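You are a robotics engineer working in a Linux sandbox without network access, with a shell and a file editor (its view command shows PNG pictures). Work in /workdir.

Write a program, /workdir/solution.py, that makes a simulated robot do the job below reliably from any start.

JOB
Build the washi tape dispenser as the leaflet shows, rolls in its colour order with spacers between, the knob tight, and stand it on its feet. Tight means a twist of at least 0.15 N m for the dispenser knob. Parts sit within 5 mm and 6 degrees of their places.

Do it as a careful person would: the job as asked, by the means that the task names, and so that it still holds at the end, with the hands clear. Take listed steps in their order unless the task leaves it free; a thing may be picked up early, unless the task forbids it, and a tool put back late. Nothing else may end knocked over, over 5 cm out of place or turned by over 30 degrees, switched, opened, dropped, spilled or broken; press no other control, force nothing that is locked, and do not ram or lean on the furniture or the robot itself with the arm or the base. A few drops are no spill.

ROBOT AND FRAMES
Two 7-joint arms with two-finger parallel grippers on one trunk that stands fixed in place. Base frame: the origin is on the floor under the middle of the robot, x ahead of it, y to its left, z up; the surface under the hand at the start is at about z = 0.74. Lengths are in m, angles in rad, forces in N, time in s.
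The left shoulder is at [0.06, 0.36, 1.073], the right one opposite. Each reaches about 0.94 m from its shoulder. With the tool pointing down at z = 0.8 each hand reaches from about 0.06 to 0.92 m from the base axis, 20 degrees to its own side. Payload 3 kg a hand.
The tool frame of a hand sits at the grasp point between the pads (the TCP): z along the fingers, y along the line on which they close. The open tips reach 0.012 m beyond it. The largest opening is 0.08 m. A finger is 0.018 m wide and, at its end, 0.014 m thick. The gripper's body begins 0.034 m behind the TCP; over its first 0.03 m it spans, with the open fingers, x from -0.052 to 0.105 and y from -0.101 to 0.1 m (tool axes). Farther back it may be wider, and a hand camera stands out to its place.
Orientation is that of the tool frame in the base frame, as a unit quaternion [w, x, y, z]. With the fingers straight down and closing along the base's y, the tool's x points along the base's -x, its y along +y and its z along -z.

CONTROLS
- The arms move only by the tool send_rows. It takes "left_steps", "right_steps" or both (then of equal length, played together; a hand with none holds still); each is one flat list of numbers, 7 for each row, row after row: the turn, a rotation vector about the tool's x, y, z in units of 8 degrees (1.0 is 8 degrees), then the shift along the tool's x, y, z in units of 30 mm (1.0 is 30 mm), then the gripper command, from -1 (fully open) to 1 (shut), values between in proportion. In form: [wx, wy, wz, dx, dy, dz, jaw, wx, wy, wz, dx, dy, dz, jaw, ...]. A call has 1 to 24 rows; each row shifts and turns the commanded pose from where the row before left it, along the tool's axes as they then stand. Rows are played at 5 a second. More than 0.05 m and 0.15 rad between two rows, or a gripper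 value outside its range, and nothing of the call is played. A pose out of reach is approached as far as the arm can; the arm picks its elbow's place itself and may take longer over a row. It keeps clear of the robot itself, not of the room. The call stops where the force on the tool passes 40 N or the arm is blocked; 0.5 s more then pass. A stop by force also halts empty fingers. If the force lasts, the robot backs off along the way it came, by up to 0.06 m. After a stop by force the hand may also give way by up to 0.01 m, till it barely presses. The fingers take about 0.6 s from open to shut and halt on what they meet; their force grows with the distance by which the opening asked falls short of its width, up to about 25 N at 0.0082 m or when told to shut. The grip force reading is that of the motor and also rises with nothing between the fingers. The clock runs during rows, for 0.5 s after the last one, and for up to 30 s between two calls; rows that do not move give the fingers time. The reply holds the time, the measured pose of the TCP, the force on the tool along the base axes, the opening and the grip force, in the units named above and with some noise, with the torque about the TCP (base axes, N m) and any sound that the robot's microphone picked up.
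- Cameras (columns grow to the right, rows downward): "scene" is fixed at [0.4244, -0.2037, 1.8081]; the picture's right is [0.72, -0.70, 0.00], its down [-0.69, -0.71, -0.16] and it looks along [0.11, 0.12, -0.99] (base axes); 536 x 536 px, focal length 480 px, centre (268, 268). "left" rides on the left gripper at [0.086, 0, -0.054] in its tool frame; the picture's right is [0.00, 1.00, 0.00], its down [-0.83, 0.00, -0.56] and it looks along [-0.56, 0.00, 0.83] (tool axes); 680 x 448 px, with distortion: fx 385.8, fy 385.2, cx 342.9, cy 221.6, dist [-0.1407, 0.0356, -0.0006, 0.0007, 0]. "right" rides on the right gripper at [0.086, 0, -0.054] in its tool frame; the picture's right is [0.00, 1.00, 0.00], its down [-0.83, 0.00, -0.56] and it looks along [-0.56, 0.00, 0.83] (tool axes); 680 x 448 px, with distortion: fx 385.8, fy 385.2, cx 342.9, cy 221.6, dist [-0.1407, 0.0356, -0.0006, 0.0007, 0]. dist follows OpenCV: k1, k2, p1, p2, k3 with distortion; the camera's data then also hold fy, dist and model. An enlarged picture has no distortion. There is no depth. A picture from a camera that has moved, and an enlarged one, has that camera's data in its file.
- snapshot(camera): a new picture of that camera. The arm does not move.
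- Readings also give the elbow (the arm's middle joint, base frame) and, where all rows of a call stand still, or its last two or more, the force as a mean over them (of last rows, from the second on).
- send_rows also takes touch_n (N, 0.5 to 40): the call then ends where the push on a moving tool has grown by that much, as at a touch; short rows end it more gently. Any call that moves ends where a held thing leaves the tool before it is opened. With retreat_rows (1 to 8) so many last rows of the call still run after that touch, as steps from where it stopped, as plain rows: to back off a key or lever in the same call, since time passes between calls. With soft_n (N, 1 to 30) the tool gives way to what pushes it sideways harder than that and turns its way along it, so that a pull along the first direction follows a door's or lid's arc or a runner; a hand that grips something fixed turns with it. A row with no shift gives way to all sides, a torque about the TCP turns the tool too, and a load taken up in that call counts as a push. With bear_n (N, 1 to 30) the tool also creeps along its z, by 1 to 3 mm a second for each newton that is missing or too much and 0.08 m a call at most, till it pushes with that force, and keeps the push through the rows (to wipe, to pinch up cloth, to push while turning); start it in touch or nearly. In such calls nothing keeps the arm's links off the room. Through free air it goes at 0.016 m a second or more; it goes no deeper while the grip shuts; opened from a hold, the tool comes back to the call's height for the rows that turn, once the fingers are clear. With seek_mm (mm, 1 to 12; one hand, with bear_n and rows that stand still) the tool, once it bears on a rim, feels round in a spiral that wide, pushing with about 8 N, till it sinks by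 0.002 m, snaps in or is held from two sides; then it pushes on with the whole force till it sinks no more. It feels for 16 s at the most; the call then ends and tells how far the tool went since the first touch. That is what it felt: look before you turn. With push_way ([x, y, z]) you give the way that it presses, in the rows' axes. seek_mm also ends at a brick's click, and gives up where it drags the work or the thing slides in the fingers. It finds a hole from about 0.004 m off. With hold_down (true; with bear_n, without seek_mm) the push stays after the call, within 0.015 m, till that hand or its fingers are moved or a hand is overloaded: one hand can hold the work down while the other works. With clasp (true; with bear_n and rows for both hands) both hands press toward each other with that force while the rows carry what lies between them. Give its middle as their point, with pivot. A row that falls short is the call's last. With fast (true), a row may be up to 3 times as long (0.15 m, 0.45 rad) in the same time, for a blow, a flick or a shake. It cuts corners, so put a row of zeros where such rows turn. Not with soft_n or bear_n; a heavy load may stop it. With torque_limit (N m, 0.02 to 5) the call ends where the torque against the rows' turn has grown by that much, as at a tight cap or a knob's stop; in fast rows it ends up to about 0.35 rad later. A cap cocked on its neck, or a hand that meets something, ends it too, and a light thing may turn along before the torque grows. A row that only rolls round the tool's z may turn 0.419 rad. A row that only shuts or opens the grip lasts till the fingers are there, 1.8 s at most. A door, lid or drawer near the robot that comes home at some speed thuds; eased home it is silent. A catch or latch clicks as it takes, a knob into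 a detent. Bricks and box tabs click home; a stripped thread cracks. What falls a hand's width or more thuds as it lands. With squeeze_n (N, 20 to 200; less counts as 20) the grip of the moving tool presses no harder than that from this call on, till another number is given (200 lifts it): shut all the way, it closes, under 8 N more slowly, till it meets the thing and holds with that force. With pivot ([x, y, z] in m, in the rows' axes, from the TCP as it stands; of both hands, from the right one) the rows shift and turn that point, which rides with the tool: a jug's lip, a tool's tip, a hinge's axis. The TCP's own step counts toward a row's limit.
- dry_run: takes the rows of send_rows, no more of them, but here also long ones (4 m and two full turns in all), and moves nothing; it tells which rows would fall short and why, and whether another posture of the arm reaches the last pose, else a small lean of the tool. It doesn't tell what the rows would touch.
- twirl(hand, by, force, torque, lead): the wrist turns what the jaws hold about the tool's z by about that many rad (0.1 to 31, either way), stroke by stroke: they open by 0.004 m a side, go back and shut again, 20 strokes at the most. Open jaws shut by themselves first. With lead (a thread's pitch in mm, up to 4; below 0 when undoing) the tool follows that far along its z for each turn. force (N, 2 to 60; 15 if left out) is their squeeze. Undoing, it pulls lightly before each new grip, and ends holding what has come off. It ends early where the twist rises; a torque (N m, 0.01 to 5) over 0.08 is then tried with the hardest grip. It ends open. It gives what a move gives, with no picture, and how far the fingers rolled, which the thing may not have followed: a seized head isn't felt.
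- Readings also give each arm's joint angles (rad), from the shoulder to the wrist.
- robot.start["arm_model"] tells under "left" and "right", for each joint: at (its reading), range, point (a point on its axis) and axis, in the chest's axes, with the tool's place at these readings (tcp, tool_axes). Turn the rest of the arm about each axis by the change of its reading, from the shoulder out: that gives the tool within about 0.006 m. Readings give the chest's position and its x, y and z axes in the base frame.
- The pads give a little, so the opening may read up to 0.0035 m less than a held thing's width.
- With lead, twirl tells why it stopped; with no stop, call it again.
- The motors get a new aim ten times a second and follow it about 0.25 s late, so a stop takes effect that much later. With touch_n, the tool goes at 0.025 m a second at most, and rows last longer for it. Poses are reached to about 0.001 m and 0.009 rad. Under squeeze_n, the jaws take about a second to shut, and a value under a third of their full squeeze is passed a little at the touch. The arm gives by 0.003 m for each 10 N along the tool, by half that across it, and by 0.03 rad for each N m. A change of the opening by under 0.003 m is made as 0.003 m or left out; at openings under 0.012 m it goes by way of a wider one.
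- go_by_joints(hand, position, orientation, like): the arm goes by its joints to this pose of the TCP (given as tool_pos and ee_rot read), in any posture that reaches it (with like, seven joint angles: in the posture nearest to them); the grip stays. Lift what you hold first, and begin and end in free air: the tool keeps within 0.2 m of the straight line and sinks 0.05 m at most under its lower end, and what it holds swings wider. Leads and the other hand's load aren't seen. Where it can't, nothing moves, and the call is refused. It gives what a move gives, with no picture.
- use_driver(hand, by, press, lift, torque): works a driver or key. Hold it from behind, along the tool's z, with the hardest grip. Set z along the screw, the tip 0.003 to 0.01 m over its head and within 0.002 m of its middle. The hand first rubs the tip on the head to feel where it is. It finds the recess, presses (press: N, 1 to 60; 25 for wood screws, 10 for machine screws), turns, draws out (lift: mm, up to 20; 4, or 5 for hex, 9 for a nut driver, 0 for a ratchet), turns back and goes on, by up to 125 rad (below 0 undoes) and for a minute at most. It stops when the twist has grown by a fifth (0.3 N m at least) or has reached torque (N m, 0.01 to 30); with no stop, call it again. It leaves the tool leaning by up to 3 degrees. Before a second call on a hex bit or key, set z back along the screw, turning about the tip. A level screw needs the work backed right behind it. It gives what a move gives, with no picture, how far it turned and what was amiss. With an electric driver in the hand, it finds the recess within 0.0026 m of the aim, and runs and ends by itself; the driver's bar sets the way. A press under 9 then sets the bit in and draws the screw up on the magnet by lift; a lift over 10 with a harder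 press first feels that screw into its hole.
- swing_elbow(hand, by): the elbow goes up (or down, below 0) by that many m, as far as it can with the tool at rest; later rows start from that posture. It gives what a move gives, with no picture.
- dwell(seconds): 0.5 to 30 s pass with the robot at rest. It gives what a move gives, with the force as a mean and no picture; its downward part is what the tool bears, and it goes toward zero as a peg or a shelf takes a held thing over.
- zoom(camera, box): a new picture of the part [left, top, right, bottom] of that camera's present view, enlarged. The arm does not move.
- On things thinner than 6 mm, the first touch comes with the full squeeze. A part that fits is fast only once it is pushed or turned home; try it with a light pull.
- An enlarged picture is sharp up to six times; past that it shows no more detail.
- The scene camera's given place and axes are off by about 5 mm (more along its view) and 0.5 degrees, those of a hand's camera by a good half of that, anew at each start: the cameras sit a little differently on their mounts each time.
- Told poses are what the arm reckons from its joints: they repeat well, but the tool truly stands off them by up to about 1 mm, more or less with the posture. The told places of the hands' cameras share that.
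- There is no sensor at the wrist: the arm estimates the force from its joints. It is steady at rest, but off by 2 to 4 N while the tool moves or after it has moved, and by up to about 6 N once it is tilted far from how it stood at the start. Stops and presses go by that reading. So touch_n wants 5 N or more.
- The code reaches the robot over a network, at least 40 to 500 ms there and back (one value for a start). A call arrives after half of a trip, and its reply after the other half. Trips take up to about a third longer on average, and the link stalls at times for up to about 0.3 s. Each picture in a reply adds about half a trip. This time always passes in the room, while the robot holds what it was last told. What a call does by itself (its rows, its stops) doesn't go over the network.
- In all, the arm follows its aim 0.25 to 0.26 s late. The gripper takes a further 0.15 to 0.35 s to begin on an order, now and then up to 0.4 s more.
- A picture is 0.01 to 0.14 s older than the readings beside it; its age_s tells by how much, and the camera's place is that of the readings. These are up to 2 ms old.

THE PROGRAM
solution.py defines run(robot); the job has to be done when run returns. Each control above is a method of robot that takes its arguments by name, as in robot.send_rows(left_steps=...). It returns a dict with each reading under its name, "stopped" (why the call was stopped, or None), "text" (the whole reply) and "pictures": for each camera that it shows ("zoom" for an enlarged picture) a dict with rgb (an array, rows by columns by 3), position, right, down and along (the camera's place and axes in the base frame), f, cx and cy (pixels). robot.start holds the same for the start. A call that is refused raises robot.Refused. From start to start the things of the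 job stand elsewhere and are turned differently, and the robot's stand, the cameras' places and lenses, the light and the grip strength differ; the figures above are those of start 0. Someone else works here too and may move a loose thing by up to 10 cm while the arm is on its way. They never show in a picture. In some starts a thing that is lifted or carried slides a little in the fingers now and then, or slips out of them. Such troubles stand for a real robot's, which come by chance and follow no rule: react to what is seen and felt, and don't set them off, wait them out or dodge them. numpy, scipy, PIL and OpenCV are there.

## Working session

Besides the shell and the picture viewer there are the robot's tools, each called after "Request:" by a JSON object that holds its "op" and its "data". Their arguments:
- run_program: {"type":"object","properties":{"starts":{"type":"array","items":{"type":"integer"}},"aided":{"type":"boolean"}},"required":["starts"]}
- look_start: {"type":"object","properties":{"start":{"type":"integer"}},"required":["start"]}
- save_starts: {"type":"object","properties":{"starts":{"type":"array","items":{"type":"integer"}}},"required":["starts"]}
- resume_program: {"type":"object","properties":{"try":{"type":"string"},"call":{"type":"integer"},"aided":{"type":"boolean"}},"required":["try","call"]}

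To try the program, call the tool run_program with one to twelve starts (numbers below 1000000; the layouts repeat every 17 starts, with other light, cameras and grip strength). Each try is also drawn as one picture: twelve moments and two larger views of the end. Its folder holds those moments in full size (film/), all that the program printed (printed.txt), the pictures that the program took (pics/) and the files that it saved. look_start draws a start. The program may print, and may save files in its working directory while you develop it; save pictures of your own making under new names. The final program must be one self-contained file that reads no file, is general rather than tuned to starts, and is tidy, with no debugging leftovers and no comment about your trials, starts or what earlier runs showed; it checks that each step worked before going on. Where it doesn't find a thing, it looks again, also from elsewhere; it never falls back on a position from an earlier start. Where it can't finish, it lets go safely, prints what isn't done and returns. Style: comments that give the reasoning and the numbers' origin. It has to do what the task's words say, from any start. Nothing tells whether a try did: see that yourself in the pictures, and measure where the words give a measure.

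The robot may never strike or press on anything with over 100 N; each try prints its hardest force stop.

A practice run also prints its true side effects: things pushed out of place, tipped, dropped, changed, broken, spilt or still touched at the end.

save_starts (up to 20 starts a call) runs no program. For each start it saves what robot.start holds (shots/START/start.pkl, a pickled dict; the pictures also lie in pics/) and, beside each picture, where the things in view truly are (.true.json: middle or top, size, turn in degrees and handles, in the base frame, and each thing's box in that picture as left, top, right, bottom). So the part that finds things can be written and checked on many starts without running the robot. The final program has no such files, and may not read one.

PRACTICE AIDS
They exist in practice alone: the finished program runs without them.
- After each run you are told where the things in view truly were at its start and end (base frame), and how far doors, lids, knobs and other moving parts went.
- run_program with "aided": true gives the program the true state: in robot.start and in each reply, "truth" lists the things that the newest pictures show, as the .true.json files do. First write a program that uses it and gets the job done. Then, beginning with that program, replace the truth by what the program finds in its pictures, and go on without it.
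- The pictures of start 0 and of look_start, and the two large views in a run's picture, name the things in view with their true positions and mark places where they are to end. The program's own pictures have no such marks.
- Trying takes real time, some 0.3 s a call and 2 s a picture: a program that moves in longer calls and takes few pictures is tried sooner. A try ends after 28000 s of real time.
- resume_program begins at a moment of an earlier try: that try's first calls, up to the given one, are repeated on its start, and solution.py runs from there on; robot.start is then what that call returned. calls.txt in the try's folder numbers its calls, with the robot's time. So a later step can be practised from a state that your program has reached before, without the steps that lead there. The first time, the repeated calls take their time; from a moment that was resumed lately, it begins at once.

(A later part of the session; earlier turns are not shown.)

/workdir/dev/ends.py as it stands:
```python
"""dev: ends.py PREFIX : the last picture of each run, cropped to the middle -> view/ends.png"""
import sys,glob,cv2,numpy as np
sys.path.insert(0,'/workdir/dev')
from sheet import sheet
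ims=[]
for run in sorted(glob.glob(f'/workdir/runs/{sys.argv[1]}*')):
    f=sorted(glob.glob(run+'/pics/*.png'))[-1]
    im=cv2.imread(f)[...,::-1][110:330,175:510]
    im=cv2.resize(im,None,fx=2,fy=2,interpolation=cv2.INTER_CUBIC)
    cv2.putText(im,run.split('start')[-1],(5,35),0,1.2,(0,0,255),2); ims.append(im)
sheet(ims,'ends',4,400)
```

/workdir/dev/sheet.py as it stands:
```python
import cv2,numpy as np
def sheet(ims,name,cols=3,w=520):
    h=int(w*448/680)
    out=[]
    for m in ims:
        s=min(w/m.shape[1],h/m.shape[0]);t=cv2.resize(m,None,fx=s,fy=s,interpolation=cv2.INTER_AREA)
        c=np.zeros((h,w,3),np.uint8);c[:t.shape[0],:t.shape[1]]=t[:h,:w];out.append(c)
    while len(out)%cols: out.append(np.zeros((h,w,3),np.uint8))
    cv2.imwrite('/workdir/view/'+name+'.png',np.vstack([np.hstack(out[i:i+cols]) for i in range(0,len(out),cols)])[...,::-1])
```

Request:
{"op": "run_program", "data": {"starts": [137,138,139,140,141,142,143,144,145,146,147,148]}}

```text
start 137: the program ran to its end; ended at 641 s after 369 calls; force stops 0; side effects: none; picture: runs/031_start137/film.png
truly, at the start (base frame, m): dispenser axle middle [0.556, 0.09, 0.808], turned 51.0 degrees; pink washi roll middle [0.586, 0.367, 0.751], turned -85.0 degrees; spacer disc middle [0.529, -0.088, 0.753], turned -96.0 degrees; orange washi roll middle [0.499, 0.44, 0.751], turned -85.0 degrees; spacer disc middle [0.521, -0.167, 0.753], turned -96.0 degrees; yellow washi roll middle [0.593, 0.288, 0.751], turned -85.0 degrees; spacer disc middle [0.513, -0.247, 0.753], turned -96.0 degrees; green washi roll middle [0.514, 0.28, 0.751], turned -85.0 degrees; spacer disc middle [0.609, -0.096, 0.753], turned -96.0 degrees; blue washi roll middle [0.579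, 0.447, 0.751], turned -85.0 degrees; spacer disc middle [0.601, -0.175, 0.753], turned -96.0 degrees; purple washi roll middle [0.506, 0.36, 0.751], turned -85.0 degrees; tape rail middle [0.663, 0.425, 0.809], turned -85.0 degrees; dispenser side middle [0.683, -0.179, 0.756], turned 174.0 degrees; dispenser knob middle [0.672, 0.33, 0.753], turned -85.0 degrees; green spacer tray middle [0.603, -0.176, 0.746], turned -96.0 degrees
truly, at the end (base frame, m): dispenser axle middle [0.579, 0.104, 0.768], turned -116.0 degrees; pink washi roll middle [0.629, 0.121, 0.769], turned 124.0 degrees; spacer disc middle [0.622, 0.116, 0.769], turned -57.0 degrees; orange washi roll middle [0.614, 0.111, 0.769], turned 123.0 degrees; spacer disc middle [0.591, 0.096, 0.769], turned -57.0 degrees; yellow washi roll middle [0.599, 0.101, 0.769], turned -57.0 degrees; spacer disc middle [0.561, 0.077, 0.77], turned -57.0 degrees; green washi roll middle [0.584, 0.092, 0.77], turned -57.0 degrees; spacer disc middle [0.606, 0.106, 0.769], turned -57.0 degrees; blue washi roll middle [0.569, 0.082, 0.769], turned -57.0 degrees; spacer disc middle [0.576, 0.087, 0.769], turned -57.0 degrees; purple washi roll middle [0.554, 0.072, 0.769], turned 124.0 degrees; tape rail middle [0.566, 0.133, 0.761], turned -58.0 degrees; dispenser side middle [0.535, 0.075, 0.768], turned 151.0 degrees; dispenser knob middle [0.531, 0.057, 0.77], turned 124.0 degrees; grey tape tray middle [0.588, 0.368, 0.757], turned -85.0 degrees
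[0 t=0] wall 00:38:01
[95 t=164] Trying again to fit the spacer 2: the ring caught on the axle's shoulder.
[103 t=178] Trying again to fit the spacer 2: the part cannot be made out in the fingers.
[369 t=640] end wall 01:12:48

start 138: the program ran to its end; ended at 616 s after 354 calls; force stops 0; side effects: none; picture: runs/031_start138/film.png
truly, at the start (base frame, m): dispenser axle middle [0.572, -0.013, 0.808], turned 11.0 degrees; pink washi roll middle [0.606, 0.262, 0.751], turned -85.0 degrees; spacer disc middle [0.536, -0.197, 0.753], turned -88.0 degrees; orange washi roll middle [0.52, 0.335, 0.751], turned -85.0 degrees; spacer disc middle [0.539, -0.277, 0.753], turned -88.0 degrees; yellow washi roll middle [0.613, 0.182, 0.751], turned -85.0 degrees; spacer disc middle [0.542, -0.357, 0.753], turned -88.0 degrees; green washi roll middle [0.534, 0.176, 0.751], turned -85.0 degrees; spacer disc middle [0.616, -0.195, 0.753], turned -88.0 degrees; blue washi roll middle [0.6, 0.342, 0.751], turned -85.0 degrees; spacer disc middle [0.619, -0.275, 0.753], turned -88.0 degrees; purple washi roll middle [0.527, 0.255, 0.751], turned -85.0 degrees; tape rail middle [0.684, 0.319, 0.809], turned -85.0 degrees; dispenser side middle [0.701, -0.267, 0.756], turned -178.0 degrees; dispenser knob middle [0.692, 0.224, 0.753], turned -85.0 degrees; grey tape tray middle [0.608, 0.262, 0.757], turned -85.0 degrees
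truly, at the end (base frame, m): dispenser axle middle [0.602, 0.002, 0.768], turned -137.0 degrees; pink washi roll middle [0.654, 0.013, 0.769], turned 118.0 degrees; spacer disc middle [0.63, 0.001, 0.77], turned -64.0 degrees; orange washi roll middle [0.638, 0.005, 0.769], turned 117.0 degrees; spacer disc middle [0.597, -0.015, 0.77], turned -63.0 degrees; yellow washi roll middle [0.622, -0.003, 0.77], turned -65.0 degrees; spacer disc middle [0.581, -0.023, 0.77], turned -63.0 degrees; green washi roll middle [0.606, -0.011, 0.77], turned -64.0 degrees; spacer disc middle [0.646, 0.009, 0.769], turned -64.0 degrees; blue washi roll middle [0.589, -0.019, 0.77], turned -64.0 degrees; spacer disc middle [0.614, -0.007, 0.769], turned -63.0 degrees; purple washi roll middle [0.573, -0.027, 0.77], turned 119.0 degrees; tape rail middle [0.593, 0.032, 0.761], turned -64.0 degrees; dispenser side middle [0.555, -0.022, 0.768], turned 151.0 degrees; dispenser knob middle [0.549, -0.039, 0.771], turned 118.0 degrees; grey tape tray middle [0.608, 0.262, 0.757], turned -85.0 degrees
[0 t=0] wall 00:38:02
[354 t=616] end wall 01:11:55

start 139: the program ran to its end; ended at 611 s after 347 calls; force stops 0; side effects: none; picture: runs/031_start139/film.png
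truly, at the start (base frame, m): dispenser axle middle [0.724, 0.018, 0.808], turned -32.0 degrees; pink washi roll middle [0.698, 0.225, 0.751], turned -90.0 degrees; spacer disc middle [0.634, -0.233, 0.753], turned -94.0 degrees; orange washi roll middle [0.618, 0.305, 0.751], turned -90.0 degrees; spacer disc middle [0.629, -0.313, 0.753], turned -94.0 degrees; yellow washi roll middle [0.698, 0.145, 0.751], turned -90.0 degrees; spacer disc middle [0.624, -0.392, 0.753], turned -94.0 degrees; green washi roll middle [0.618, 0.145, 0.751], turned -90.0 degrees; spacer disc middle [0.714, -0.238, 0.753], turned -94.0 degrees; blue washi roll middle [0.698, 0.305, 0.751], turned -90.0 degrees; spacer disc middle [0.709, -0.318, 0.753], turned -94.0 degrees; purple washi roll middle [0.618, 0.225, 0.751], turned -90.0 degrees; tape rail middle [0.78, 0.275, 0.809], turned -90.0 degrees; dispenser side middle [0.791, -0.319, 0.756], turned 176.0 degrees; dispenser knob middle [0.78, 0.18, 0.753], turned -90.0 degrees; green spacer tray middle [0.711, -0.318, 0.746], turned -94.0 degrees
truly, at the end (base frame, m): dispenser axle middle [0.645, -0.039, 0.768], turned -124.0 degrees; pink washi roll middle [0.697, -0.028, 0.769], turned 116.0 degrees; spacer disc middle [0.689, -0.032, 0.769], turned -64.0 degrees; orange washi roll middle [0.681, -0.036, 0.769], turned -65.0 degrees; spacer disc middle [0.657, -0.047, 0.769], turned -64.0 degrees; yellow washi roll middle [0.665, -0.043, 0.769], turned -65.0 degrees; spacer disc middle [0.623, -0.064, 0.77], turned -66.0 degrees; green washi roll middle [0.649, -0.051, 0.77], turned -65.0 degrees; spacer disc middle [0.673, -0.04, 0.769], turned -64.0 degrees; blue washi roll middle [0.632, -0.059, 0.769], turned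 -65.0 degrees; spacer disc middle [0.64, -0.055, 0.769], turned -64.0 degrees; purple washi roll middle [0.615, -0.068, 0.769], turned 115.0 degrees; tape rail middle [0.637, -0.009, 0.761], turned -64.0 degrees; dispenser side middle [0.598, -0.063, 0.768], turned 171.0 degrees; dispenser knob middle [0.591, -0.079, 0.77], turned 116.0 degrees; grey tape tray middle [0.7, 0.225, 0.757], turned -90.0 degrees
[0 t=0] wall 00:37:29
[347 t=611] end wall 01:11:26

start 140: the program ran to its end; ended at 705 s after 347 calls; force stops 0; side effects: none; picture: runs/031_start140/film.png
truly, at the start (base frame, m): dispenser axle middle [0.747, 0.0, 0.808], turned -6.0 degrees; pink washi roll middle [0.709, 0.261, 0.751], turned -108.0 degrees; spacer disc middle [0.634, -0.18, 0.753], turned -91.0 degrees; orange washi roll middle [0.657, 0.362, 0.751], turned -108.0 degrees; spacer disc middle [0.633, -0.26, 0.753], turned -91.0 degrees; yellow washi roll middle [0.684, 0.185, 0.751], turned -108.0 degrees; spacer disc middle [0.632, -0.34, 0.753], turned -91.0 degrees; green washi roll middle [0.608, 0.209, 0.751], turned -108.0 degrees; spacer disc middle [0.714, -0.181, 0.753], turned -91.0 degrees; blue washi roll middle [0.733, 0.337, 0.751], turned -108.0 degrees; spacer disc middle [0.713, -0.261, 0.753], turned -91.0 degrees; purple washi roll middle [0.632, 0.286, 0.751], turned -108.0 degrees; tape rail middle [0.802, 0.284, 0.809], turned -108.0 degrees; dispenser side middle [0.795, -0.257, 0.756], turned 179.0 degrees; dispenser knob middle [0.773, 0.193, 0.753], turned -108.0 degrees; grey tape tray middle [0.71, 0.26, 0.757], turned -108.0 degrees
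truly, at the end (base frame, m): dispenser axle middle [0.67, 0.006, 0.768], turned -131.0 degrees; pink washi roll middle [0.721, 0.021, 0.769], turned 120.0 degrees; spacer disc middle [0.713, 0.016, 0.769], turned -60.0 degrees; orange washi roll middle [0.706, 0.012, 0.769], turned 120.0 degrees; spacer disc middle [0.682, -0.002, 0.77], turned -60.0 degrees; yellow washi roll middle [0.69, 0.003, 0.77], turned 120.0 degrees; spacer disc middle [0.651, -0.02, 0.77], turned -60.0 degrees; green washi roll middle [0.675, -0.006, 0.77], turned 120.0 degrees; spacer disc middle [0.698, 0.007, 0.769], turned -60.0 degrees; blue washi roll middle [0.659, -0.015, 0.77], turned -61.0 degrees; spacer disc middle [0.667, -0.011, 0.77], turned -60.0 degrees; purple washi roll middle [0.643, -0.024, 0.77], turned 120.0 degrees; tape rail middle [0.659, 0.036, 0.762], turned 128.0 degrees; dispenser side middle [0.624, -0.02, 0.768], turned 145.0 degrees; dispenser knob middle [0.619, -0.038, 0.771], turned 120.0 degrees; grey tape tray middle [0.71, 0.26, 0.757], turned -108.0 degrees
[0 t=0] wall 00:38:03
[347 t=705] end wall 01:17:11

start 141: the program ran to its end; ended at 642 s after 373 calls; force stops 0; side effects: none; picture: runs/031_start141/film.png
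truly, at the start (base frame, m): dispenser axle middle [0.863, -0.094, 0.808], turned 25.0 degrees; pink washi roll middle [0.766, 0.222, 0.751], turned -95.0 degrees; spacer disc middle [0.707, -0.24, 0.753], turned -90.0 degrees; orange washi roll middle [0.692, 0.308, 0.751], turned -95.0 degrees; spacer disc middle [0.707, -0.32, 0.753], turned -90.0 degrees; yellow washi roll middle [0.76, 0.143, 0.751], turned -95.0 degrees; spacer disc middle [0.708, -0.4, 0.753], turned -90.0 degrees; green washi roll middle [0.68, 0.149, 0.751], turned -95.0 degrees; spacer disc middle [0.787, -0.24, 0.753], turned -90.0 degrees; blue washi roll middle [0.772, 0.302, 0.751], turned -95.0 degrees; spacer disc middle [0.787, -0.32, 0.753], turned -90.0 degrees; purple washi roll middle [0.686, 0.229, 0.751], turned -95.0 degrees; tape rail middle [0.852, 0.266, 0.809], turned -95.0 degrees; dispenser side middle [0.869, -0.314, 0.756], turned -180.0 degrees; dispenser knob middle [0.844, 0.171, 0.753], turned -95.0 degrees; green spacer tray middle [0.789, -0.32, 0.746], turned -90.0 degrees
truly, at the end (base frame, m): dispenser axle middle [0.717, -0.041, 0.768], turned -137.0 degrees; pink washi roll middle [0.768, -0.027, 0.769], turned 120.0 degrees; spacer disc middle [0.761, -0.031, 0.769], turned -62.0 degrees; orange washi roll middle [0.753, -0.036, 0.77], turned 119.0 degrees; spacer disc middle [0.729, -0.049, 0.77], turned -61.0 degrees; yellow washi roll middle [0.737, -0.044, 0.77], turned -62.0 degrees; spacer disc middle [0.697, -0.066, 0.77], turned -62.0 degrees; green washi roll middle [0.721, -0.053, 0.77], turned -63.0 degrees; spacer disc middle [0.745, -0.04, 0.77], turned -62.0 degrees; blue washi roll middle [0.705, -0.061, 0.77], turned -62.0 degrees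; spacer disc middle [0.713, -0.057, 0.77], turned -61.0 degrees; purple washi roll middle [0.689, -0.07, 0.77], turned 122.0 degrees; tape rail middle [0.707, -0.01, 0.762], turned -64.0 degrees; dispenser side middle [0.671, -0.065, 0.769], turned 144.0 degrees; dispenser knob middle [0.665, -0.083, 0.771], turned 119.0 degrees; green spacer tray middle [0.765, -0.321, 0.746], turned -90.0 degrees
[0 t=0] wall 00:37:29
[373 t=642] end wall 01:10:57

start 142: the program ran to its end; ended at 720 s after 373 calls; force stops 0; side effects: none; picture: runs/031_start142/film.png
truly, at the start (base frame, m): dispenser axle middle [0.612, -0.158, 0.808], turned 50.0 degrees; pink washi roll middle [0.6, 0.15, 0.751], turned -91.0 degrees; spacer disc middle [0.524, -0.291, 0.753], turned -89.0 degrees; orange washi roll middle [0.522, 0.232, 0.751], turned -91.0 degrees; spacer disc middle [0.526, -0.371, 0.753], turned -89.0 degrees; yellow washi roll middle [0.598, 0.07, 0.751], turned -91.0 degrees; spacer disc middle [0.528, -0.451, 0.753], turned -89.0 degrees; green washi roll middle [0.518, 0.072, 0.751], turned -91.0 degrees; spacer disc middle [0.604, -0.289, 0.753], turned -89.0 degrees; blue washi roll middle [0.602, 0.23, 0.751], turned -91.0 degrees; spacer disc middle [0.606, -0.369, 0.753], turned -89.0 degrees; purple washi roll middle [0.52, 0.152, 0.751], turned -91.0 degrees; tape rail middle [0.683, 0.198, 0.809], turned -91.0 degrees; dispenser side middle [0.688, -0.363, 0.756], turned -179.0 degrees; dispenser knob middle [0.681, 0.103, 0.753], turned -91.0 degrees; grey tape tray middle [0.602, 0.15, 0.757], turned -91.0 degrees
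truly, at the end (base frame, m): dispenser axle middle [0.595, -0.101, 0.768], turned -69.0 degrees; pink washi roll middle [0.648, -0.096, 0.769], turned 109.0 degrees; spacer disc middle [0.623, -0.105, 0.769], turned -71.0 degrees; orange washi roll middle [0.631, -0.102, 0.769], turned -71.0 degrees; spacer disc middle [0.589, -0.117, 0.769], turned -71.0 degrees; yellow washi roll middle [0.614, -0.108, 0.769], turned -71.0 degrees; spacer disc middle [0.572, -0.122, 0.769], turned -71.0 degrees; green washi roll middle [0.597, -0.114, 0.769], turned -71.0 degrees; spacer disc middle [0.64, -0.099, 0.769], turned -71.0 degrees; blue washi roll middle [0.58, -0.12, 0.769], turned -71.0 degrees; spacer disc middle [0.606, -0.111, 0.769], turned -71.0 degrees; purple washi roll middle [0.563, -0.126, 0.769], turned -71.0 degrees; tape rail middle [0.59, -0.07, 0.761], turned -70.0 degrees; dispenser side middle [0.546, -0.119, 0.768], turned -71.0 degrees; dispenser knob middle [0.537, -0.135, 0.77], turned 109.0 degrees; grey tape tray middle [0.602, 0.15, 0.757], turned -91.0 degrees
[0 t=0] wall 00:38:03
[358 t=669] Trying again to stand the dispenser on its feet: the dispenser has dropped back on its base plate.
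[373 t=720] end wall 01:14:41

start 143: the program ran to its end; ended at 604 s after 356 calls; force stops 0; side effects: none; picture: runs/031_start143/film.png
truly, at the start (base frame, m): dispenser axle middle [0.72, 0.031, 0.808], turned 158.0 degrees; pink washi roll middle [0.704, 0.26, 0.751], turned -84.0 degrees; spacer disc middle [0.606, -0.187, 0.753], turned -90.0 degrees; orange washi roll middle [0.617, 0.331, 0.751], turned -84.0 degrees; spacer disc middle [0.606, -0.267, 0.753], turned -90.0 degrees; yellow washi roll middle [0.713, 0.181, 0.751], turned -84.0 degrees; spacer disc middle [0.606, -0.347, 0.753], turned -90.0 degrees; green washi roll middle [0.633, 0.172, 0.751], turned -84.0 degrees; spacer disc middle [0.686, -0.187, 0.753], turned -90.0 degrees; blue washi roll middle [0.696, 0.34, 0.751], turned -84.0 degrees; spacer disc middle [0.686, -0.267, 0.753], turned -90.0 degrees; purple washi roll middle [0.625, 0.252, 0.751], turned -84.0 degrees; tape rail middle [0.781, 0.318, 0.809], turned -84.0 degrees; dispenser side middle [0.768, -0.262, 0.756], turned -180.0 degrees; dispenser knob middle [0.791, 0.224, 0.753], turned -84.0 degrees; green spacer tray middle [0.688, -0.267, 0.746], turned -90.0 degrees
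truly, at the end (base frame, m): dispenser axle middle [0.671, 0.005, 0.768], turned -111.0 degrees; pink washi roll middle [0.722, 0.019, 0.769], turned -61.0 degrees; spacer disc middle [0.698, 0.006, 0.769], turned -60.0 degrees; orange washi roll middle [0.706, 0.01, 0.769], turned 120.0 degrees; spacer disc middle [0.667, -0.012, 0.77], turned -60.0 degrees; yellow washi roll middle [0.691, 0.001, 0.769], turned -60.0 degrees; green washi roll middle [0.675, -0.008, 0.769], turned -60.0 degrees; spacer disc middle [0.714, 0.015, 0.769], turned -60.0 degrees; blue washi roll middle [0.659, -0.017, 0.769], turned -60.0 degrees; spacer disc middle [0.683, -0.003, 0.769], turned -60.0 degrees; tape rail middle [0.66, 0.035, 0.761], turned -60.0 degrees; dispenser side middle [0.625, -0.022, 0.768], turned 174.0 degrees; dispenser knob middle [0.62, -0.04, 0.77], turned 120.0 degrees; green spacer tray middle [0.688, -0.267, 0.746], turned -90.0 degrees; grey tape tray middle [0.706, 0.26, 0.757], turned -84.0 degrees
[0 t=0] wall 00:38:35
[100 t=164] Trying again to fit the yellow roll: the fingers did not get hold of the part.
[356 t=604] end wall 01:10:05

start 144: the program ran to its end; ended at 636 s after 342 calls; force stops 0; side effects: none; picture: runs/031_start144/film.png
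truly, at the start (base frame, m): dispenser axle middle [0.776, -0.058, 0.808], turned -32.0 degrees; pink washi roll middle [0.707, 0.215, 0.751], turned -92.0 degrees; spacer disc middle [0.617, -0.231, 0.753], turned -97.0 degrees; orange washi roll middle [0.63, 0.297, 0.751], turned -92.0 degrees; spacer disc middle [0.608, -0.311, 0.753], turned -97.0 degrees; yellow washi roll middle [0.705, 0.135, 0.751], turned -92.0 degrees; spacer disc middle [0.598, -0.39, 0.753], turned -97.0 degrees; green washi roll middle [0.625, 0.137, 0.751], turned -92.0 degrees; spacer disc middle [0.697, -0.241, 0.753], turned -97.0 degrees; blue washi roll middle [0.71, 0.295, 0.751], turned -92.0 degrees; spacer disc middle [0.687, -0.32, 0.753], turned -97.0 degrees; purple washi roll middle [0.627, 0.217, 0.751], turned -92.0 degrees; tape rail middle [0.791, 0.262, 0.809], turned -92.0 degrees; dispenser side middle [0.769, -0.325, 0.756], turned 173.0 degrees; dispenser knob middle [0.788, 0.167, 0.753], turned -92.0 degrees; green spacer tray middle [0.689, -0.32, 0.746], turned -97.0 degrees
truly, at the end (base frame, m): dispenser axle middle [0.637, -0.038, 0.768], turned 118.0 degrees; pink washi roll middle [0.689, -0.028, 0.769], turned 115.0 degrees; spacer disc middle [0.68, -0.032, 0.769], turned -65.0 degrees; orange washi roll middle [0.672, -0.036, 0.769], turned 115.0 degrees; spacer disc middle [0.648, -0.047, 0.77], turned -65.0 degrees; yellow washi roll middle [0.656, -0.043, 0.769], turned -65.0 degrees; spacer disc middle [0.615, -0.063, 0.769], turned -65.0 degrees; green washi roll middle [0.64, -0.051, 0.769], turned 115.0 degrees; spacer disc middle [0.664, -0.039, 0.77], turned -65.0 degrees; blue washi roll middle [0.624, -0.059, 0.769], turned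 -65.0 degrees; spacer disc middle [0.632, -0.055, 0.77], turned -65.0 degrees; purple washi roll middle [0.607, -0.066, 0.77], turned 116.0 degrees; tape rail middle [0.628, -0.008, 0.761], turned -63.0 degrees; dispenser side middle [0.589, -0.061, 0.768], turned -74.0 degrees; dispenser knob middle [0.582, -0.078, 0.77], turned 115.0 degrees; green spacer tray middle [0.689, -0.32, 0.746], turned -97.0 degrees
[0 t=0] wall 00:38:39
[342 t=636] end wall 01:12:37

start 145: the program ran to its end; ended at 580 s after 349 calls; force stops 0; side effects: none; picture: runs/031_start145/film.png
truly, at the start (base frame, m): dispenser axle middle [0.703, -0.059, 0.808], turned 26.0 degrees; pink washi roll middle [0.717, 0.283, 0.751], turned -96.0 degrees; spacer disc middle [0.612, -0.198, 0.753], turned -91.0 degrees; orange washi roll middle [0.645, 0.371, 0.751], turned -96.0 degrees; spacer disc middle [0.61, -0.278, 0.753], turned -91.0 degrees; yellow washi roll middle [0.709, 0.204, 0.751], turned -96.0 degrees; spacer disc middle [0.608, -0.358, 0.753], turned -91.0 degrees; green washi roll middle [0.629, 0.212, 0.751], turned -96.0 degrees; spacer disc middle [0.692, -0.2, 0.753], turned -91.0 degrees; blue washi roll middle [0.725, 0.363, 0.751], turned -96.0 degrees; spacer disc middle [0.69, -0.28, 0.753], turned -91.0 degrees; purple washi roll middle [0.637, 0.291, 0.751], turned -96.0 degrees; tape rail middle [0.804, 0.325, 0.809], turned -96.0 degrees; dispenser side middle [0.772, -0.277, 0.756], turned 179.0 degrees; dispenser knob middle [0.794, 0.23, 0.753], turned -96.0 degrees; green spacer tray middle [0.692, -0.28, 0.746], turned -91.0 degrees
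truly, at the end (base frame, m): dispenser axle middle [0.669, 0.013, 0.768], turned -137.0 degrees; pink washi roll middle [0.719, 0.028, 0.769], turned 122.0 degrees; spacer disc middle [0.696, 0.014, 0.77], turned -59.0 degrees; orange washi roll middle [0.704, 0.019, 0.77], turned 121.0 degrees; spacer disc middle [0.665, -0.004, 0.77], turned -59.0 degrees; yellow washi roll middle [0.688, 0.01, 0.77], turned -60.0 degrees; spacer disc middle [0.65, -0.013, 0.77], turned -59.0 degrees; green washi roll middle [0.673, 0.0, 0.77], turned -60.0 degrees; spacer disc middle [0.711, 0.024, 0.77], turned -60.0 degrees; blue washi roll middle [0.657, -0.009, 0.77], turned -63.0 degrees; spacer disc middle [0.681, 0.005, 0.77], turned -59.0 degrees; purple washi roll middle [0.642, -0.018, 0.77], turned 122.0 degrees; tape rail middle [0.657, 0.043, 0.762], turned -63.0 degrees; dispenser side middle [0.623, -0.014, 0.769], turned 139.0 degrees; dispenser knob middle [0.618, -0.032, 0.771], turned 122.0 degrees; green spacer tray middle [0.692, -0.28, 0.746], turned -91.0 degrees
[0 t=0] wall 00:37:29
[349 t=580] end wall 01:11:36

start 146: the program ran to its end; ended at 623 s after 361 calls; force stops 0; side effects: none; picture: runs/031_start146/film.png
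truly, at the start (base frame, m): dispenser axle middle [0.808, -0.005, 0.808], turned 63.0 degrees; pink washi roll middle [0.752, 0.255, 0.751], turned -93.0 degrees; spacer disc middle [0.652, -0.196, 0.753], turned -90.0 degrees; orange washi roll middle [0.676, 0.339, 0.751], turned -93.0 degrees; spacer disc middle [0.652, -0.276, 0.753], turned -90.0 degrees; yellow washi roll middle [0.747, 0.175, 0.751], turned -93.0 degrees; spacer disc middle [0.652, -0.356, 0.753], turned -90.0 degrees; green washi roll middle [0.667, 0.179, 0.751], turned -93.0 degrees; spacer disc middle [0.732, -0.196, 0.753], turned -90.0 degrees; blue washi roll middle [0.756, 0.335, 0.751], turned -93.0 degrees; spacer disc middle [0.732, -0.276, 0.753], turned -90.0 degrees; purple washi roll middle [0.672, 0.259, 0.751], turned -93.0 degrees; tape rail middle [0.836, 0.3, 0.809], turned -93.0 degrees; dispenser side middle [0.814, -0.272, 0.756], turned 180.0 degrees; dispenser knob middle [0.831, 0.205, 0.753], turned -93.0 degrees; grey tape tray middle [0.754, 0.255, 0.757], turned -93.0 degrees
truly, at the end (base frame, m): dispenser axle middle [0.686, -0.002, 0.769], turned -141.0 degrees; pink washi roll middle [0.736, 0.014, 0.769], turned 123.0 degrees; spacer disc middle [0.713, 0.0, 0.77], turned -59.0 degrees; orange washi roll middle [0.721, 0.004, 0.77], turned 122.0 degrees; yellow washi roll middle [0.705, -0.005, 0.77], turned -63.0 degrees; green washi roll middle [0.69, -0.014, 0.77], turned -61.0 degrees; spacer disc middle [0.728, 0.009, 0.769], turned -60.0 degrees; spacer disc middle [0.698, -0.01, 0.77], turned -59.0 degrees; tape rail middle [0.674, 0.027, 0.762], turned -63.0 degrees; dispenser side middle [0.641, -0.03, 0.769], turned 144.0 degrees;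 dispenser knob middle [0.636, -0.048, 0.772], turned 123.0 degrees; green spacer tray middle [0.734, -0.276, 0.746], turned -90.0 degrees; grey tape tray middle [0.754, 0.255, 0.757], turned -93.0 degrees
[0 t=0] wall 00:38:40
[361 t=623] end wall 01:14:40

start 147: the program ran to its end; ended at 709 s after 341 calls; force stops 0; side effects: none; picture: runs/031_start147/film.png
truly, at the start (base frame, m): dispenser axle middle [0.721, 0.001, 0.808], turned 105.0 degrees; pink washi roll middle [0.765, 0.311, 0.751], turned -98.0 degrees; spacer disc middle [0.668, -0.145, 0.753], turned -90.0 degrees; orange washi roll middle [0.697, 0.401, 0.751], turned -98.0 degrees; spacer disc middle [0.668, -0.225, 0.753], turned -90.0 degrees; yellow washi roll middle [0.754, 0.232, 0.751], turned -98.0 degrees; spacer disc middle [0.668, -0.305, 0.753], turned -90.0 degrees; green washi roll middle [0.674, 0.243, 0.751], turned -98.0 degrees; spacer disc middle [0.748, -0.145, 0.753], turned -90.0 degrees; blue washi roll middle [0.776, 0.39, 0.751], turned -98.0 degrees; spacer disc middle [0.748, -0.225, 0.753], turned -90.0 degrees; purple washi roll middle [0.686, 0.322, 0.751], turned -98.0 degrees; tape rail middle [0.853, 0.349, 0.809], turned -98.0 degrees; dispenser side middle [0.83, -0.22, 0.756], turned 180.0 degrees; dispenser knob middle [0.84, 0.255, 0.753], turned -98.0 degrees; grey tape tray middle [0.767, 0.31, 0.757], turned -98.0 degrees
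truly, at the end (base frame, m): dispenser axle middle [0.693, 0.055, 0.769], turned -135.0 degrees; pink washi roll middle [0.743, 0.074, 0.769], turned 125.0 degrees; spacer disc middle [0.721, 0.058, 0.77], turned -56.0 degrees; orange washi roll middle [0.728, 0.063, 0.769], turned 125.0 degrees; spacer disc middle [0.691, 0.038, 0.77], turned -56.0 degrees; yellow washi roll middle [0.713, 0.053, 0.77], turned -60.0 degrees; spacer disc middle [0.676, 0.028, 0.77], turned -56.0 degrees; green washi roll middle [0.698, 0.043, 0.77], turned -58.0 degrees; spacer disc middle [0.735, 0.068, 0.77], turned -57.0 degrees; blue washi roll middle [0.683, 0.033, 0.77], turned -61.0 degrees; spacer disc middle [0.706, 0.048, 0.77], turned -56.0 degrees; purple washi roll middle [0.668, 0.023, 0.77], turned 125.0 degrees; tape rail middle [0.68, 0.084, 0.762], turned -66.0 degrees; dispenser side middle [0.65, 0.025, 0.769], turned 158.0 degrees; dispenser knob middle [0.646, 0.007, 0.771], turned 125.0 degrees; grey tape tray middle [0.767, 0.31, 0.757], turned -98.0 degrees
[0 t=0] wall 00:38:36
[341 t=709] end wall 01:14:38

start 148: the program ran to its end; ended at 734 s after 371 calls; force stops 0; side effects: none; picture: runs/031_start148/film.png
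truly, at the start (base frame, m): dispenser axle middle [0.771, -0.148, 0.808], turned 169.0 degrees; pink washi roll middle [0.689, 0.171, 0.751], turned -93.0 degrees; spacer disc middle [0.618, -0.295, 0.753], turned -90.0 degrees; orange washi roll middle [0.614, 0.255, 0.751], turned -93.0 degrees; spacer disc middle [0.618, -0.375, 0.753], turned -90.0 degrees; yellow washi roll middle [0.685, 0.091, 0.751], turned -93.0 degrees; spacer disc middle [0.618, -0.455, 0.753], turned -90.0 degrees; green washi roll middle [0.605, 0.095, 0.751], turned -93.0 degrees; spacer disc middle [0.698, -0.295, 0.753], turned -90.0 degrees; blue washi roll middle [0.693, 0.251, 0.751], turned -93.0 degrees; spacer disc middle [0.698, -0.375, 0.753], turned -90.0 degrees; purple washi roll middle [0.609, 0.175, 0.751], turned -93.0 degrees; tape rail middle [0.774, 0.217, 0.809], turned -93.0 degrees; dispenser side middle [0.78, -0.37, 0.756], turned 180.0 degrees; dispenser knob middle [0.769, 0.122, 0.753], turned -93.0 degrees; grey tape tray middle [0.691, 0.171, 0.757], turned -93.0 degrees
truly, at the end (base frame, m): dispenser axle middle [0.638, -0.093, 0.768], turned 139.0 degrees; pink washi roll middle [0.69, -0.085, 0.769], turned 112.0 degrees; spacer disc middle [0.682, -0.089, 0.769], turned -68.0 degrees; orange washi roll middle [0.673, -0.092, 0.77], turned -68.0 degrees; spacer disc middle [0.648, -0.102, 0.769], turned -68.0 degrees; yellow washi roll middle [0.657, -0.099, 0.769], turned -68.0 degrees; spacer disc middle [0.615, -0.116, 0.769], turned -68.0 degrees; green washi roll middle [0.64, -0.105, 0.769], turned -68.0 degrees; spacer disc middle [0.665, -0.095, 0.769], turned -68.0 degrees; blue washi roll middle [0.623, -0.112, 0.77], turned -68.0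 degrees; spacer disc middle [0.632, -0.109, 0.769], turned -68.0 degrees; purple washi roll middle [0.607, -0.119, 0.77], turned 113.0 degrees; tape rail middle [0.631, -0.062, 0.761], turned -68.0 degrees; dispenser side middle [0.588, -0.112, 0.768], turned -107.0 degrees; dispenser knob middle [0.581, -0.129, 0.77], turned 112.0 degrees; green spacer tray middle [0.7, -0.375, 0.746], turned -90.0 degrees
[0 t=0] wall 00:37:29
[73 t=141] Trying again to fit the spacer 1: the ring caught on the axle's shoulder.
[81 t=156] Trying again to fit the spacer 1: the part cannot be made out in the fingers.
[371 t=733] end wall 01:16:38
```

```bash
cd /workdir; ls; cat mk.sh; wc -l src/*.py
```

```text
cal
dev
keep
mk.sh
mki.sh
pics
runs
shots
solution.py
src
start0
view
#!/bin/bash
# mk.sh final | mk.sh [try call]
cd /workdir
if [ "$1" = final ]; then cat src/[a-y]_*.py > solution.py
else cat src/[a-z]_*.py > solution.py; [ -n "$1" ] && echo "REPLAY = ('$1', $2)" >> solution.py; fi
python -c "import ast;ast.parse(open('solution.py').read())" && wc -l solution.py
   127 src/a_geometry.py
   194 src/b_shapes.py
   334 src/c_vision.py
   248 src/d_arm.py
   976 src/e_job.py
    93 src/z_dev.py
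  1972 total
```

```bash
cd /workdir; python dev/ends.py 031; cat dev/log.sh; ls view | head
```

```text
#!/bin/bash
# log.sh RUN from to : dev log between two call numbers
awk -v a=$2 -v b=$3 '/^\[/{split(substr($1,2),x," ");n=x[1]+0} n>=a && n<=b' /workdir/runs/$1/log.txt | sed 's/ w=[0-9]*//; s/dispenser //' | cut -c1-${4:-170}
a.png
b.png
ends.png
pics.png
r1.png
rep.png
rep2.png
sc0.png
sc1.png
sc2.png
```

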